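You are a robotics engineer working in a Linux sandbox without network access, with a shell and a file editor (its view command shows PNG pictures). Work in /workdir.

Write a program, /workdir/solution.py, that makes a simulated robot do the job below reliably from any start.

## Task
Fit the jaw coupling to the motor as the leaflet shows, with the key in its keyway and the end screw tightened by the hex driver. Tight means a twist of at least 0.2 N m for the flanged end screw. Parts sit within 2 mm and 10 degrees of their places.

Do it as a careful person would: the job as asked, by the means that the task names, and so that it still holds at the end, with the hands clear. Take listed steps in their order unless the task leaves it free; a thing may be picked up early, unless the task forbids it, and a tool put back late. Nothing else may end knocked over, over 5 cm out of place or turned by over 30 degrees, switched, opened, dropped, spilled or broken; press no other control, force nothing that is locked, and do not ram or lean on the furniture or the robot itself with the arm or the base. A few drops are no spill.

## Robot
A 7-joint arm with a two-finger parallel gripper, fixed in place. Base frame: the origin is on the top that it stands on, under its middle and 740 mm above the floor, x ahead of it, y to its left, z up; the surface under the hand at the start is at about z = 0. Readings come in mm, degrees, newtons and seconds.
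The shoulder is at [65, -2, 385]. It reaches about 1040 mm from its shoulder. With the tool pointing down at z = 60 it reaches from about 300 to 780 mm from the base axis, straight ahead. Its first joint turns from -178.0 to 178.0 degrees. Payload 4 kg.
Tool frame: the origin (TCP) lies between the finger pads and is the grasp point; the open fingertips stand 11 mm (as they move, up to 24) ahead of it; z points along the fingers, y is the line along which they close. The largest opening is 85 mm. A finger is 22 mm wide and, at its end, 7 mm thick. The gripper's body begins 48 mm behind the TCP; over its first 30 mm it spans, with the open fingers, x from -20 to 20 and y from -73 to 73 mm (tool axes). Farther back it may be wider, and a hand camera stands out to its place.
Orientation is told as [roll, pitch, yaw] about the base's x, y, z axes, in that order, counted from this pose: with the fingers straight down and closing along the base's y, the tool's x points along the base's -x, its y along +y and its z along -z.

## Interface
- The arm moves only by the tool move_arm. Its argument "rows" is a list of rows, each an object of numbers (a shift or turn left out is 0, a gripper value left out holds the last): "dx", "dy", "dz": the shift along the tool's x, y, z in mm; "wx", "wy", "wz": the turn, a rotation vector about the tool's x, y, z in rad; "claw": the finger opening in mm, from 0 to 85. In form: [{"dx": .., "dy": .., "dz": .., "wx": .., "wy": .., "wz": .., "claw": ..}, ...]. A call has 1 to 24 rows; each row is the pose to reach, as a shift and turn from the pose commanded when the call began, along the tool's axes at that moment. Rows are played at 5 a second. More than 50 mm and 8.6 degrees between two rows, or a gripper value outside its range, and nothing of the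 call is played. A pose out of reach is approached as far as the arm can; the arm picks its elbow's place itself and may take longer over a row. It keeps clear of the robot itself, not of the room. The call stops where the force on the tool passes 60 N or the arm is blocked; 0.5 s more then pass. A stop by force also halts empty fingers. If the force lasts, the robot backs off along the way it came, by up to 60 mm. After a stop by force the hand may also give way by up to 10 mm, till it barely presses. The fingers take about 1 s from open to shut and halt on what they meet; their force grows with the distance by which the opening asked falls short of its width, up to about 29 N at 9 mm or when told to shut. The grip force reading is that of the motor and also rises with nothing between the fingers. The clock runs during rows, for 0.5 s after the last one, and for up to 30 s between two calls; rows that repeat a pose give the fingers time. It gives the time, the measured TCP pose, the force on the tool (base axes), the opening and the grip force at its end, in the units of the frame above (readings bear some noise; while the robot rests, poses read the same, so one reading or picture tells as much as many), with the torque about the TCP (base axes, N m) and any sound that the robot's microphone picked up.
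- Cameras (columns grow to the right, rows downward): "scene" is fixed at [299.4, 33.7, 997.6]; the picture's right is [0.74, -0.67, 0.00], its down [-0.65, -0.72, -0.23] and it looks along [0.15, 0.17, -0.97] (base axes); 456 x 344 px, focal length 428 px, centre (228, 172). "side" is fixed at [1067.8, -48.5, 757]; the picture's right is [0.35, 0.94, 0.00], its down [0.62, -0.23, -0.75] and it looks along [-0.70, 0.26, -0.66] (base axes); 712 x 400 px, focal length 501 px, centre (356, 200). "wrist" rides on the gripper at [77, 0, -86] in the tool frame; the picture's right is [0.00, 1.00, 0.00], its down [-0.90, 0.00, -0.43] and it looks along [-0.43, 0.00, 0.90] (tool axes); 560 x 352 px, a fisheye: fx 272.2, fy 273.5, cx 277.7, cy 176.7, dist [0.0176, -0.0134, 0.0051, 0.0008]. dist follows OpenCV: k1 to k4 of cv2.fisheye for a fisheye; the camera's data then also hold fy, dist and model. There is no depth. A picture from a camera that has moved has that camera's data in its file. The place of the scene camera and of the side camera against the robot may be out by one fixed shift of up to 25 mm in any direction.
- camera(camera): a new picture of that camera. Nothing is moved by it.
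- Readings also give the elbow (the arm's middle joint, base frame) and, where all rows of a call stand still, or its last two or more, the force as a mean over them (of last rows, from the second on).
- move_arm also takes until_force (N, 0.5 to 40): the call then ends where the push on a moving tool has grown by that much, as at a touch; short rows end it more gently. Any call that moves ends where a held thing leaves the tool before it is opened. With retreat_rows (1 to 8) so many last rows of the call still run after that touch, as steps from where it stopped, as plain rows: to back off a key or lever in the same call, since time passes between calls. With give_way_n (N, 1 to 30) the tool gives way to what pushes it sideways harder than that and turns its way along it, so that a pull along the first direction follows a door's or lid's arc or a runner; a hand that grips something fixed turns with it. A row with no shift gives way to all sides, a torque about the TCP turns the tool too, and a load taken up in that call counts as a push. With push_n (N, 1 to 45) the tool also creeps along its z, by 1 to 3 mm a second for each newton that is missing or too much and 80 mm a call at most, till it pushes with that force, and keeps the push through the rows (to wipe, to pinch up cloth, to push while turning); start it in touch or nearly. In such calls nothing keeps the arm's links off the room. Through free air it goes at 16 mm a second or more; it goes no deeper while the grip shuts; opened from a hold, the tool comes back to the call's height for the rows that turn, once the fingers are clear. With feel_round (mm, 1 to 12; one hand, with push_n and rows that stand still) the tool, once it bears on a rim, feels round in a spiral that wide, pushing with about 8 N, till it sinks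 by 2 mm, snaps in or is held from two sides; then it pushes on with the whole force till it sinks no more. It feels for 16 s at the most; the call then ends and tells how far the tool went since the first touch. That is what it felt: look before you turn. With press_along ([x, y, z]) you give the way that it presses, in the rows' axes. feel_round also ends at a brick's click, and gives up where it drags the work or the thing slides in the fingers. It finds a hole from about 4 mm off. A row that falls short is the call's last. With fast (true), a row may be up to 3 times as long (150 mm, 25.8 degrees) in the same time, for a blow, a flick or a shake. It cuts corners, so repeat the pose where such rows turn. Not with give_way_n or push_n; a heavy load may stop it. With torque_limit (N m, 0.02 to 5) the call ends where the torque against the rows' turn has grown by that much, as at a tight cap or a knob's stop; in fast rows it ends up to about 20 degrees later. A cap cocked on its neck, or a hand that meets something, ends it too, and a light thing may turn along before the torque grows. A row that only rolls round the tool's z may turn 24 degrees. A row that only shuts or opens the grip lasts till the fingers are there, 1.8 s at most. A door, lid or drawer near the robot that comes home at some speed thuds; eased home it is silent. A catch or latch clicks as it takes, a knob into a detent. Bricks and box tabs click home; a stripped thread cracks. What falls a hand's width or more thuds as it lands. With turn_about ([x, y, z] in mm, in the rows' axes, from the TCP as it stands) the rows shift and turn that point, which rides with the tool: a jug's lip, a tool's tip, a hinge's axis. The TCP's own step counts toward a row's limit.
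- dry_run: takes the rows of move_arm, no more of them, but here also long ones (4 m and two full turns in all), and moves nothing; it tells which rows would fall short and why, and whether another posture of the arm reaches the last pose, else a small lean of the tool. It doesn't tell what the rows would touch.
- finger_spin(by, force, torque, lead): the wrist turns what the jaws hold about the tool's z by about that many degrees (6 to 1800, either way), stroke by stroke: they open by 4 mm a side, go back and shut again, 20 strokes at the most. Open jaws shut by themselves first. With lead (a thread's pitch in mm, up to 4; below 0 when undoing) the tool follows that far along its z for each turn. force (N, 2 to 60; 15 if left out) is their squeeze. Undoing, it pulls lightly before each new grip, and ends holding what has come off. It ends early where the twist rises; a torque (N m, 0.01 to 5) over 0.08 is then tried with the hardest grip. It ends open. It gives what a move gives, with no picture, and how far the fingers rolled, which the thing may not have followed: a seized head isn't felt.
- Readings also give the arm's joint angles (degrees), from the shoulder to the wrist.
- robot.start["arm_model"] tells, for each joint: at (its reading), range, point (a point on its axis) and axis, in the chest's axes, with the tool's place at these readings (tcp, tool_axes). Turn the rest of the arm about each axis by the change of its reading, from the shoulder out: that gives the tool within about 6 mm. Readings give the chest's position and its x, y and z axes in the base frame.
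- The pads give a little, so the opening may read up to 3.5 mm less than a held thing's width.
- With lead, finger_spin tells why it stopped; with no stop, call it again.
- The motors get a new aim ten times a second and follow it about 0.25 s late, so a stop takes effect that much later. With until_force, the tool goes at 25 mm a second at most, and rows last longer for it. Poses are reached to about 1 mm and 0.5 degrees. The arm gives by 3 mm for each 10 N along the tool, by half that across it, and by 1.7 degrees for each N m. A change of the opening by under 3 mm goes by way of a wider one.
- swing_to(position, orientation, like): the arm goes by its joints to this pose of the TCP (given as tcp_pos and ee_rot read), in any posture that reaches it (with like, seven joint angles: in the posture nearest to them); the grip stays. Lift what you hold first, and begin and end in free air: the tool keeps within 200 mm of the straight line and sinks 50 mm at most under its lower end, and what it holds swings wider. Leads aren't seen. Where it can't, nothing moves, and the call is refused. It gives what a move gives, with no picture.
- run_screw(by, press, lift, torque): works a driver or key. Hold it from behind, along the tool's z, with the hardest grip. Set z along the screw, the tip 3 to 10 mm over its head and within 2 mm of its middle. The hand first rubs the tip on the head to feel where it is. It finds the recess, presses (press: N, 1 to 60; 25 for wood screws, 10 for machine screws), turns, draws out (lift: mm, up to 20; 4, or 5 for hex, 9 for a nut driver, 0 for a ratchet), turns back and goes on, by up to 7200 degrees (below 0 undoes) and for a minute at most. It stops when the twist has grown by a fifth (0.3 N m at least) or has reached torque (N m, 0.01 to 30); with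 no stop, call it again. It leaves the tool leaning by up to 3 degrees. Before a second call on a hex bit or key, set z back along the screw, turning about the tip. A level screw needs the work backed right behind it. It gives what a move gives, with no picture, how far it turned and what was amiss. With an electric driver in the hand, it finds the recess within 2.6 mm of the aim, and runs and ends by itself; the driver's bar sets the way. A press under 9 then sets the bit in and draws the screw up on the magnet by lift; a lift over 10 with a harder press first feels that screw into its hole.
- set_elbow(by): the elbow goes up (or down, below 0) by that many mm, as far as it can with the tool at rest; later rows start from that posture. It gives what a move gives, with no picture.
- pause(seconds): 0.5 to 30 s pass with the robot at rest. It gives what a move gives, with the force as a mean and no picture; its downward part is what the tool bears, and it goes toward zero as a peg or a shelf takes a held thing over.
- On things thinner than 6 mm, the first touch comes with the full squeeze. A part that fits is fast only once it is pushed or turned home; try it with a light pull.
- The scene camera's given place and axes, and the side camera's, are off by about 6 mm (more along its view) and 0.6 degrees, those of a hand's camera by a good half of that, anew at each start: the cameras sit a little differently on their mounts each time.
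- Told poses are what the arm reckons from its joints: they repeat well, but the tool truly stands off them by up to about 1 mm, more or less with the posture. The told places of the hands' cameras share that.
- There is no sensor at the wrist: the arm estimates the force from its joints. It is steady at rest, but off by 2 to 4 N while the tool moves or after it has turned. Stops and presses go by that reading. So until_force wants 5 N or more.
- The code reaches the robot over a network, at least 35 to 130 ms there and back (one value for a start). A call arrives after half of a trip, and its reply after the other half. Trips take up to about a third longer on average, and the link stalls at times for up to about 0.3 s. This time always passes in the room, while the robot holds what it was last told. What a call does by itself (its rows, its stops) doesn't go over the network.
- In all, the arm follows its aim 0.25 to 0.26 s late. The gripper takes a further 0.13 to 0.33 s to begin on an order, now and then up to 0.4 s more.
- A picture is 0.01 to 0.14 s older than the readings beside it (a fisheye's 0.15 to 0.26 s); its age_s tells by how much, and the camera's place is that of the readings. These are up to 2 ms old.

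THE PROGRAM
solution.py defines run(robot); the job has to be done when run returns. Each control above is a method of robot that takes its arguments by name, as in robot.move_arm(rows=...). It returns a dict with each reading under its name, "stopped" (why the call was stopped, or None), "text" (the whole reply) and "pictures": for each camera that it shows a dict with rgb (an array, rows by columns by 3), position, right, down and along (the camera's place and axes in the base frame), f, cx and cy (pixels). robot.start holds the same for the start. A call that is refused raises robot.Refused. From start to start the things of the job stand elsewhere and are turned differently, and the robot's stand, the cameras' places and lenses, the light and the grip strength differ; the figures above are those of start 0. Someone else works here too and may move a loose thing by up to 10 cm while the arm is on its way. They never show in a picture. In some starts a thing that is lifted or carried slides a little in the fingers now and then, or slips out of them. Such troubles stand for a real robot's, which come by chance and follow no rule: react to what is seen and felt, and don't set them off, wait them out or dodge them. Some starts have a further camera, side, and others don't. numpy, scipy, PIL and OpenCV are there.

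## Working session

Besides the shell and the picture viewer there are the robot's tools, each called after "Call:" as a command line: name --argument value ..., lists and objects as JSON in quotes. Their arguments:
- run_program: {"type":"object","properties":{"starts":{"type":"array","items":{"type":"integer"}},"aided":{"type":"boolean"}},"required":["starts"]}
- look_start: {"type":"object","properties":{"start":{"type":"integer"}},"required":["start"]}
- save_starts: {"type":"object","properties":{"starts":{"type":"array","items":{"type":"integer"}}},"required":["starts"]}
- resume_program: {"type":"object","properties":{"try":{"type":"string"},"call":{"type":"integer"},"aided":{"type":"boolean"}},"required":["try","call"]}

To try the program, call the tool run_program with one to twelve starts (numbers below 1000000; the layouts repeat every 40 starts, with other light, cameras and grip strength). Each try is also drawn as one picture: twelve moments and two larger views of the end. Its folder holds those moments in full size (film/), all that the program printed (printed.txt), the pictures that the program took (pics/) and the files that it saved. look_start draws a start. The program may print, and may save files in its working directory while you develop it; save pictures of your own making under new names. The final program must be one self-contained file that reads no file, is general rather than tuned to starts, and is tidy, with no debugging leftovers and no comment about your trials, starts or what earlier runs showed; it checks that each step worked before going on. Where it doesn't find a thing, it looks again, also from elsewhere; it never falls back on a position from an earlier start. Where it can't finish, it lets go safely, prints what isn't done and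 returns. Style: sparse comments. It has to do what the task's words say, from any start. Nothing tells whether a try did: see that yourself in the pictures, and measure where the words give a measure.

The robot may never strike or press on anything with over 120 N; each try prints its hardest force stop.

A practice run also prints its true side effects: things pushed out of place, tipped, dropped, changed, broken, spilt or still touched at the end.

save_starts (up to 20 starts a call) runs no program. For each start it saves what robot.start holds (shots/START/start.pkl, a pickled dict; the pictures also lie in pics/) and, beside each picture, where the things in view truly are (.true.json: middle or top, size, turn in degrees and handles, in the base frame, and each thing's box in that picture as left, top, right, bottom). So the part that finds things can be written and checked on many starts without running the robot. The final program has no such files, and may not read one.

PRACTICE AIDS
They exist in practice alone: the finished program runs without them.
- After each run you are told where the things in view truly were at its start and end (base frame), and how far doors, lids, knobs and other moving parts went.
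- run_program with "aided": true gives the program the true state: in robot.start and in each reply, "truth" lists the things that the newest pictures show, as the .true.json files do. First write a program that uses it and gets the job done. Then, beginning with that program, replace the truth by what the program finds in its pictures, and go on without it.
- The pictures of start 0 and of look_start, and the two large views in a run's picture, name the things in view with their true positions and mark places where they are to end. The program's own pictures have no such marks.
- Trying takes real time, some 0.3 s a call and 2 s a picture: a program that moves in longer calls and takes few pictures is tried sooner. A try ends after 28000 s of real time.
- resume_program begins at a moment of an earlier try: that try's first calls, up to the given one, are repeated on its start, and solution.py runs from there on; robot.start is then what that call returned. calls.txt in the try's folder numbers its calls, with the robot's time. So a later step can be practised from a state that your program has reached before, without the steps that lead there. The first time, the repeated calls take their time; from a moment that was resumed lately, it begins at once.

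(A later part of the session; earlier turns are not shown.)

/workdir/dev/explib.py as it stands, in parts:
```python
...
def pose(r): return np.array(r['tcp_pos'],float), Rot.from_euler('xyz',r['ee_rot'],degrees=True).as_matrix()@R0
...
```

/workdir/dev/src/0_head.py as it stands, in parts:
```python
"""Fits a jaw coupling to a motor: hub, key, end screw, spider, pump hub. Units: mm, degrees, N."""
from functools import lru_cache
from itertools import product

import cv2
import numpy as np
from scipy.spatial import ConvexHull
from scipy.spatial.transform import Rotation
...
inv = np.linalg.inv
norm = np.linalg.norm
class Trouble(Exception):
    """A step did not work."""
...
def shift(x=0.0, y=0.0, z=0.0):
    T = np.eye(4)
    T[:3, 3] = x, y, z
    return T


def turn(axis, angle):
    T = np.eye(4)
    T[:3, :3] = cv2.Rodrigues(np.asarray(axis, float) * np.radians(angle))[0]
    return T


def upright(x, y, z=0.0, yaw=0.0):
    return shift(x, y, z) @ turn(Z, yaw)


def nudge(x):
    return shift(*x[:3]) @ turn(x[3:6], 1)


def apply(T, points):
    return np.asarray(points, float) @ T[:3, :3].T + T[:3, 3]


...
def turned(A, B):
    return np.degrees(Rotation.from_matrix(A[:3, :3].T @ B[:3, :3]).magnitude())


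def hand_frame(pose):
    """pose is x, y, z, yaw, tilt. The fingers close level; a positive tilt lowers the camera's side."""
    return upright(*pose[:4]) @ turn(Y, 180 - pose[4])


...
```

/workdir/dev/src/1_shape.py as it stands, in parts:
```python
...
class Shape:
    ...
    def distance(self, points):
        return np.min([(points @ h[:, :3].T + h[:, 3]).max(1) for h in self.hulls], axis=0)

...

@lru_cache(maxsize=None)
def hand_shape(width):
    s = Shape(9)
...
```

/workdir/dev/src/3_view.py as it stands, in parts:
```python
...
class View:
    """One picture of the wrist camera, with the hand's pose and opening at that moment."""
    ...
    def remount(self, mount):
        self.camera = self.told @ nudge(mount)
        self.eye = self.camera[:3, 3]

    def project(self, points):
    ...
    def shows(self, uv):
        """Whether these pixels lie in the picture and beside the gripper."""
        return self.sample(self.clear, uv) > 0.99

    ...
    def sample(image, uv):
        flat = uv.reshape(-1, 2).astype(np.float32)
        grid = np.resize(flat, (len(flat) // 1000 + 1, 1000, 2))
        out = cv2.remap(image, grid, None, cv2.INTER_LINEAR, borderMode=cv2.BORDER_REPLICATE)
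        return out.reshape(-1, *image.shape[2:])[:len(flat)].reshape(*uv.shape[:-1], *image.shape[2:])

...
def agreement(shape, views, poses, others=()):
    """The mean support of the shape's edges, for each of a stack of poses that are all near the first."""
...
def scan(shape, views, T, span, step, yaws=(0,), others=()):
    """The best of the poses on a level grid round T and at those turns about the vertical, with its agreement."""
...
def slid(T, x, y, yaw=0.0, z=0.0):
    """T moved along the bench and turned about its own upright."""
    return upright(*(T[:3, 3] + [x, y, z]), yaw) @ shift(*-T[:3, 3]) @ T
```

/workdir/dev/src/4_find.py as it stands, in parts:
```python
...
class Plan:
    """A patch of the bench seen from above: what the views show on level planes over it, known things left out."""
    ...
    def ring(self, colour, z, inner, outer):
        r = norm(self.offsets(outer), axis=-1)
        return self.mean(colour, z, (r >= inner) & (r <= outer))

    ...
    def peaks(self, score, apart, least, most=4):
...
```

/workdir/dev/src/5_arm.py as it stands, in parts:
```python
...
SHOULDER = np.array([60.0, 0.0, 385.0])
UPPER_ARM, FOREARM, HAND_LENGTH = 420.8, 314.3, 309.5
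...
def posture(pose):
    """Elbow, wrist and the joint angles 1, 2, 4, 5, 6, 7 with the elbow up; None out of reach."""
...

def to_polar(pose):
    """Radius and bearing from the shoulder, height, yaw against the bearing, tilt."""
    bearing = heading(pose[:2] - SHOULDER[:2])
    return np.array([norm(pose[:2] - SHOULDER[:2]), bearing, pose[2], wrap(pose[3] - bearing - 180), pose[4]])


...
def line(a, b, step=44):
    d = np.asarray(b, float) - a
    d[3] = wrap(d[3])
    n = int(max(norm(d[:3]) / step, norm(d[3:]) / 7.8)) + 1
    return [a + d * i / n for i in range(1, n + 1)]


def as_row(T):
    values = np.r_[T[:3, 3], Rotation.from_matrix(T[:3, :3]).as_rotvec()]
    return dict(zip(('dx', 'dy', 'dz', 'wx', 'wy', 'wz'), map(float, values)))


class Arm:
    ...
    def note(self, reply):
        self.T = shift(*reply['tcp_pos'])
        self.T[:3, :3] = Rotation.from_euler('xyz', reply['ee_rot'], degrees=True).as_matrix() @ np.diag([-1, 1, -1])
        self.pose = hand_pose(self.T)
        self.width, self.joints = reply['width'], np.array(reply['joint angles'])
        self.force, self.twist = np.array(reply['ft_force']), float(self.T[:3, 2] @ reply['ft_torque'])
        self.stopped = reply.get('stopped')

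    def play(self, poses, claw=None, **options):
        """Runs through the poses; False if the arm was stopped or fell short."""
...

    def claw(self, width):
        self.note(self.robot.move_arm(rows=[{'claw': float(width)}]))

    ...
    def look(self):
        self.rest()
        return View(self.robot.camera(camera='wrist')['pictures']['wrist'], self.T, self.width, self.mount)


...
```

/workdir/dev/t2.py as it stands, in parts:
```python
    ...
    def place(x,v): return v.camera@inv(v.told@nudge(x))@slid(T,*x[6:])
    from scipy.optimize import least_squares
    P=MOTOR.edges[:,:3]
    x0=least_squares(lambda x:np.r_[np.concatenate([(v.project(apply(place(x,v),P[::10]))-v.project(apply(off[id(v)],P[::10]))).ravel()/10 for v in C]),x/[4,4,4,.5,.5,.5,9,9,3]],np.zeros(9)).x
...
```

```bash
cd /workdir/dev; cat >> src/4_find.py <<'E'


def calibrate(views, motor):
    """The error of the camera's mounting, and the motor's pose, that bring the views of the motor into accord."""
    def place(x, v):
        return v.camera @ inv(v.told @ nudge(x[:6])) @ slid(motor, *x[6:])

    points, spread = MOTOR.edges[::10, :3], np.array([4, 4, 4, 0.5, 0.5, 0.5, 9, 9, 3])
    near = [(v, v.project(apply(scan(MOTOR, [v], motor, 12, 1)[1], points))) for v in views[:5]]
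    rough = least_squares(lambda x: np.r_[np.ravel([v.project(apply(place(x, v), points)) - uv for v, uv in near]) / 10, x / spread],
                          np.zeros(9)).x
    x = rough + fit(MOTOR, views, lambda x, v: place(rough + x, v), spread, (5, 3, 2, 1.5, 1.2, 1.2))
    for v in views:
        v.remount(x[:6])
    turns = [slid(motor, x[6], x[7], x[8] + a) for a in (0, 90, 180, 270)]
    terminal_box = [(side, 57, 88) for side in (-10, 0, 10)]
    return x[:6], max(turns, key=lambda T: sum(View.sample(v.colours['blue'], v.project(apply(T, terminal_box))).sum() for v in views[:5]))


def hub_look(p):
    return p.ring('grey', 25, 12, 25) * (1 - p.ring('dark', 25, 12, 25)) * p.ring('wood', 20, 38, 48)


def key_look(p):
    standing = sum(p.ring('speck', z, 0, 2.6) for z in (6, 14, 22)) / 3 * (0.3 + p.ring('grey', 24, 0, 2.6)).clip(0, 1)
    lying = p.ring('speck', 6, 0, 2.6) * p.ring('grey', 6, 0, 2.6)
    return np.maximum(standing, lying) * (1 - p.ring('grey', 10, 14, 19)) ** 3 * p.ring('wood', 10, 14, 19)


def screw_look(p):
    return p.ring('grey', 16, 0, 10) * p.ring('wood', 14, 17, 25) ** 2


def spider_look(p):
    return 1.4 * p.ring('red', 15, 12, 24) * (1 - p.ring('red', 15, 0, 9)) * p.ring('wood', 10, 32, 42)


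def pump_look(p):
    return p.ring('dark', 39, 10, 25) * p.ring('wood', 30, 40, 50)


def driver_look(p):
    return p.ring('orange', 110, 0, 9) * p.ring('orange', 85, 0, 9) * (1 - p.ring('orange', 110, 45, 60))


@dataclass(eq=False)
class Part:
    name: str
    shape: Shape
    look: Callable        # how much each spot of a Plan looks like the part
    period: int           # the turn about its axis after which it looks the same; 0 if round
    grip: tuple           # height of the pinch, how far the fingertips pass it, width
    faces: int            # step between the directions in which the fingers may close; 0 for any
    seat: tuple = ()      # its place on the motor: y, z
    entry: float = 0.0    # height of its foot where it meets the assembly
    release: float = 0.0  # height of its foot where the fingers let go
    ease: float = 8.0     # how much they open then


MOTOR_HUB = Part('motor hub', HUB, hub_look, 360, (18, 9, 55), 0, (0, 119.5), 143.5, 119.5)
SHAFT_KEY = Part('key', KEY, key_look, 90, (21, 4, 6), 90, (-9.4, 119), 144.5, 138.5, 3.6)
END_SCREW = Part('end screw', SCREW, screw_look, 0, (20, 3, 9), 0, (0, 135.7), 143.5, 137, 5)
COUPLING_SPIDER = Part('spider', SPIDER, spider_look, 60, (11.5, 4, 53), 60, (0, 144.5), 158.5, 151.5)
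PUMP_HUB = Part('pump hub', PUMP, pump_look, 120, (30, 9, 55), 60, (0, 145), 159.5, 145)
HEX_DRIVER = Part('hex driver', DRIVER, driver_look, 0, (106, 15, 23), 0)
PARTS = MOTOR_HUB, PUMP_HUB, COUPLING_SPIDER, END_SCREW, SHAFT_KEY


def rests(part):
    """The ways that a part may lie, round its middle, each with the turns that make a difference."""
    yield np.eye(4), np.arange(0, part.period or 1, 10)
    if part is SHAFT_KEY:
        yield shift(-12, 0, 3) @ turn(Y, 90), np.arange(0, 180, 10)


def refine(part, views, T, others):
    spread = [2, 2, 8 if part.period else 0.01, 0.7]
    return slid(T, *fit(part.shape, views, lambda x, v: slid(T, *x), spread, others=others))


def locate(part, views, centre, half, others):
    """The part's pose within that distance of the centre, or None."""
    plan, best = Plan(views, centre, half, 2.5, others), (0.17, None)
    for likeness, xy in plan.peaks(part.look(plan), 20, 0.3, 3):
        near = sorted(views, key=lambda v: norm(v.eye[:2] - xy) - 1000 * v.shows(v.project([[*xy, 10]]))[0])[:5]
        for rest, yaws in rests(part):
            T = max((scan(part.shape, near, upright(*xy, 0, a) @ rest, 4.5, 1.5, others=others) for a in yaws), key=lambda r: r[0])[1]
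            T = refine(part, near, T, others)
            best = max(best, (likeness * agreement(part.shape, near, T[None], others)[0], T), key=lambda r: r[0])
    return best[1]
E
python3 - <<'E'
p='src/0_head.py'; s=open(p).read()
s=s.replace("from functools import lru_cache\nfrom itertools import product\n","from dataclasses import dataclass\nfrom functools import lru_cache\nfrom itertools import product\nfrom typing import Callable\n").replace("from scipy.spatial import ConvexHull","from scipy.optimize import least_squares\nfrom scipy.spatial import ConvexHull")
open(p,'w').write(s)
p='src/1_shape.py'; s=open(p).read()
s=s.replace('''@lru_cache(maxsize=None)
def hand_shape''','''def clearance(shape, T, others):
    """The least distance, up to 30, between the shape at T and the others."""
    points, gap = apply(T, shape.points), 30.0
    for other, place in others:
        local = apply(inv(place), points)
        local = local[((local > other.points.min(0) - 45) & (local < other.points.max(0) + 45)).all(1)]
        if len(local):
            gap = min(gap, other.distance(local).min(), shape.distance(apply(inv(T) @ place, other.points)).min())
    return gap


@lru_cache(maxsize=None)
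def hand_shape''')
open(p,'w').write(s)
p='src/5_arm.py'; s=open(p).read()
s=s.replace('''def to_polar(pose):''','''def reachable(pose):
    found = posture(pose)
    return found is not None and 268 < norm(found[1] - SHOULDER) < 706 and (abs(found[2]) < [105, 110, 145, 140, 112, 158]).all()


def in_reach(pose):
    """The pose, moved level toward or away from the shoulder as far as the arm's length asks."""
    span = pose[:3] - HAND_LENGTH * hand_frame(pose)[:3, 2] - SHOULDER
    level = np.sqrt(max(np.clip(norm(span), 266, 712) ** 2 - span[2] ** 2, 1))
    return pose + np.r_[span[:2] * (level / norm(span[:2]) - 1), 0, 0, 0]


def raised(pose, by):
    return pose + [0, 0, by, 0, 0]


def to_polar(pose):''')
s=s.replace('''    def claw(self, width):''','''    def move(self, pose, tolerance=1.5):
        for _ in range(4):
            if norm(self.pose[:3] - pose[:3]) < tolerance and turned(self.T, hand_frame(pose)) < tolerance:
                return
            self.play(line(self.pose, pose))
        if norm(self.pose[:3] - pose[:3]) > 3:
            raise Trouble('the arm does not get to its goal')

    def rise(self, by):
        self.move(in_reach(raised(self.pose, by)))

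    def feel(self, pose, force, step=1.5):
        """Goes gently toward the pose; True if it touched something on the way."""
        return not self.play(line(self.pose, pose, step), until_force=force)

    def can_follow(self, poses):
        poses = poses[::-(len(poses) // 24 + 1)][::-1]
        return 'would fall short' not in self.robot.dry_run(rows=[as_row(inv(self.T) @ hand_frame(p)) for p in poses])

    def swing(self, pose):
        j1, j2, j4, j5, j6, j7 = posture(pose)[2].tolist()
        angles = Rotation.from_matrix(hand_frame(pose)[:3, :3] @ np.diag([-1, 1, -1])).as_euler('xyz', degrees=True)
        try:
            self.note(self.robot.swing_to(position=pose[:3].tolist(), orientation=angles.tolist(), like=[j1, j2, 0, j4, j5, j6, j7]))
        except self.robot.Refused:
            return False
        return True

    def claw(self, width):''')
open(p,'w').write(s)
E
grep -n "would fall short" -r /workdir/runs/*/printed.txt | head -3; grep -n "dry" /workdir/dev/e*.py | head; grep -v "^shot" /workdir/runs/004_start0/printed.txt | head -20 | cut -c1-250
```

```text
/workdir/runs/018_start23/printed.txt:10:{'stopped': None, 'text': 'would fall short: row 2, 3 (row 2: joint 4 at its end (1 is at the shoulder); short by 85.0 mm and 0.0 degrees; no clear posture reaches the last pose from here; it does with the tool turned by [-21.0, 21.0, 0.0] degrees about the base axes)', 'would fall short': 'row 2, 3 (row 2: joint 4 at its end (1 is at the shoulder); short by 85.0 mm and 0.0 degrees; no clear posture reaches the last pose from here; it does with the tool turned by [-21.0, 21.0, 0.0] degrees about the base axes)', 'truth': [{'name': 'motor hub', 'centre': [838.0, 147.0, 20.0], 'size': [55.0, 55.0, 39.0], 'yaw': -115.0, 'tilt': 0, 'foot_top_z': [0.0, 39.0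]}, {'name': 'shaft key', 'centre': [349.0, 179.0, 12.0], 'size': [6.0, 6.0, 24.0], 'yaw': 150.0, 'tilt': 0, 'foot_top_z': [0.0, 24.0]}, {'name': 'coupling spider', 'centre': [643.0, 102.0, 8.0], 'size': [53.0, 51.0, 15.0], 'yaw': -158.0, 'tilt': 0, 'foot_top_z': [0.0, 15.0]}, {'name': 'pump hub', 'centre': [477.0, -12.0, 20.0], 'size': [55.0, 55.0, 39.0], 'yaw': -109.0, 'tilt': 0, 'foot_top_z': [0.0, 39.0]}, {'name': 'flanged end screw', 'centre': [301.0, 338.0, 11.0], 'size': [24.0, 24.0, 22.0], 'yaw': -119.0, 'tilt': 0, 'foot_top_z': [0.0, 23.0]}, {'name': 'hex driver', 'centre': [271.0, 61.0, 71.0], 'size': [24.0, 24.0, 134.0], 'yaw': -165.0, 'tilt': 0, 'foot_top_z': [4.0, 138.0]}, {'name': 'parts block', 'centre': [324.0, 76.0, 17.0], 'size': [160.0, 45.0, 34.0], 'yaw': -165.0, 'tilt': 0, 'foot_top_z': [0.0, 34.0]}, {'name': 'leaflet', 'centre': [561.0, -208.0, 133.0], 'size': [420.0, 193.0, 265.0], 'yaw': 179.0, 'tilt': 0, 'foot_top_z': [0.0, 265.0]}], 'pictures': {}}
/workdir/runs/018_start33/printed.txt:9:{'stopped': None, 'text': 'would fall short: row 2, 3 (row 2: joint 4 at its end (1 is at the shoulder); short by 85.0 mm and 0.0 degrees; no clear posture reaches the last pose from here; it does with the tool turned by [-21.0, 21.0, 0.0] degrees about the base axes)', 'would fall short': 'row 2, 3 (row 2: joint 4 at its end (1 is at the shoulder); short by 85.0 mm and 0.0 degrees; no clear posture reaches the last pose from here; it does with the tool turned by [-21.0, 21.0, 0.0] degrees about the base axes)', 'truth': [{'name': 'motor hub', 'centre': [655.0, 373.0, 20.0], 'size': [55.0, 55.0, 39.0], 'yaw': 103.0, 'tilt': 0, 'foot_top_z': [0.0, 39.0]}, {'name': 'shaft key', 'centre': [522.0, -29.0, 12.0], 'size': [6.0, 6.0, 24.0], 'yaw': 69.0, 'tilt': 0, 'foot_top_z':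 [0.0, 24.0]}, {'name': 'coupling spider', 'centre': [641.0, 69.0, 8.0], 'size': [53.0, 51.0, 15.0], 'yaw': 173.0, 'tilt': 0, 'foot_top_z': [0.0, 15.0]}, {'name': 'pump hub', 'centre': [687.0, 288.0, 20.0], 'size': [55.0, 55.0, 39.0], 'yaw': -135.0, 'tilt': 0, 'foot_top_z': [0.0, 39.0]}, {'name': 'flanged end screw', 'centre': [476.0, 86.0, 11.0], 'size': [24.0, 24.0, 22.0], 'yaw': 7.0, 'tilt': 0, 'foot_top_z': [0.0, 23.0]}, {'name': 'leaflet', 'centre': [796.0, -60.0, 133.0], 'size': [420.0, 193.0, 265.0], 'yaw': -124.0, 'tilt': 0, 'foot_top_z': [0.0, 265.0]}, {'name': 'hex driver', 'centre': [292.0, 2.0, 71.0], 'size': [24.0, 24.0, 134.0], 'yaw': -131.0, 'tilt': 0, 'foot_top_z': [4.0, 138.0]}, {'name': 'parts block', 'centre': [328.0, 44.0, 17.0], 'size': [160.0, 45.0, 34.0], 'yaw': -131.0, 'tilt': 0, 'foot_top_z': [0.0, 34.0]}], 'pictures': {}}
/workdir/runs/018_start8/printed.txt:10:{'stopped': None, 'text': 'would fall short: row 2, 3 (row 2: joint 4 at its end (1 is at the shoulder); short by 85.0 mm and 0.0 degrees; no clear posture reaches the last pose from here; it does with the tool turned by [-21.0, 21.0, 0.0] degrees about the base axes)', 'would fall short': 'row 2, 3 (row 2: joint 4 at its end (1 is at the shoulder); short by 85.0 mm and 0.0 degrees; no clear posture reaches the last pose from here; it does with the tool turned by [-21.0, 21.0, 0.0] degrees about the base axes)', 'truth': [{'name': 'motor hub', 'centre': [338.0, 281.0, 20.0], 'size': [55.0, 55.0, 39.0], 'yaw': 106.0, 'tilt': 0, 'foot_top_z': [0.0, 39.0]}, {'name': 'shaft key', 'centre': [590.0, -182.0, 3.0], 'size': [6.0, 6.0, 24.0], 'yaw': 12.0, 'tilt': 90, 'foot_top_z': [0.0, 6.0]}, {'name': 'coupling spider', 'centre': [378.0, 54.0, 8.0], 'size': [53.0, 51.0, 15.0], 'yaw': 167.0, 'tilt':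 0, 'foot_top_z': [0.0, 15.0]}, {'name': 'pump hub', 'centre': [547.0, 28.0, 20.0], 'size': [55.0, 55.0, 39.0], 'yaw': 0.0, 'tilt': 0, 'foot_top_z': [0.0, 39.0]}, {'name': 'flanged end screw', 'centre': [513.0, -275.0, 11.0], 'size': [24.0, 24.0, 22.0], 'yaw': 167.0, 'tilt': 0, 'foot_top_z': [0.0, 23.0]}, {'name': 'hex driver', 'centre': [696.0, -173.0, 71.0], 'size': [24.0, 24.0, 134.0], 'yaw': -15.0, 'tilt': 0, 'foot_top_z': [4.0, 138.0]}, {'name': 'parts block', 'centre': [643.0, -158.0, 17.0], 'size': [160.0, 45.0, 34.0], 'yaw': -15.0, 'tilt': 0, 'foot_top_z': [0.0, 34.0]}, {'name': 'leaflet', 'centre': [628.0, 181.0, 133.0], 'size': [420.0, 193.0, 265.0], 'yaw': -45.0, 'tilt': 0, 'foot_top_z': [0.0, 265.0]}], 'pictures': {}}
[{'name': 'motor hub', 'centre': [679.0, 181.0, 20.0], 'size': [55.0, 55.0, 39.0], 'yaw': -7.0, 'tilt': 0, 'foot_top_z': [0.0, 39.0]}, {'name': 'shaft key', 'centre': [606.0, 124.0, 12.0], 'size': [6.0, 6.0, 24.0], 'yaw': -127.0, 'tilt': 0, 'foot_top
go [329.9 341.4 357.3] err [ 0.5 -0.7  0.2] [-0.08 -0.06  0.2 ] None [] 1.6
t: 1.6
tcp_pos: [330.4, 340.7, 357.5]
ee_rot: [-0.1, 0.0, 40.2]
ft_force: [1.9, 0.1, 1.1]
ft_torque: [-0.08, 0.52, -0.13]
width: 85.2
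grip_force: 0.1
joint angles: [43.2, 20.3, -11.6, 91.2, 4.4, 68.9, 164.6]
elbow: [168.9, 95.1, 780.0]
joints allow a turn about the tool's z of: [360.0, -10.0]
chest position: [-0.2, -0.1, 384.7]
chest axes: [[1.0, 0.0, 0.0], [0.0, 1.0, 0.0], [0.0, 0.0, 1.0]]
dict_keys(['stopped', 'text', 't', 'tcp_pos', 'ee_rot', 'ft_force', 'ft_torque', 'width', 'grip_force', 'joint angles', 'elbow', "joints allow a turn about the tool's z of", 'chest position', 'chest axes', 'truth', 'pictures'])
go [430.2 428.1 288.6] err [0.1 0.4 0.3] [0.  0.  0.1] None [] 3.9
taken
dict_keys(['stopped', 'text', 'taken', 'truth', 'pictures'])
go [291.7 565.9 244.8] err [ 1.  -0.6 -0.4] [-0.11 -0.09 -0.03] None [] 7.7
go [391.3 557.2 244.8] err [-0.4  0.9 -0. ] [-0.11 -0.09 -0.03] None [] 11.0
```

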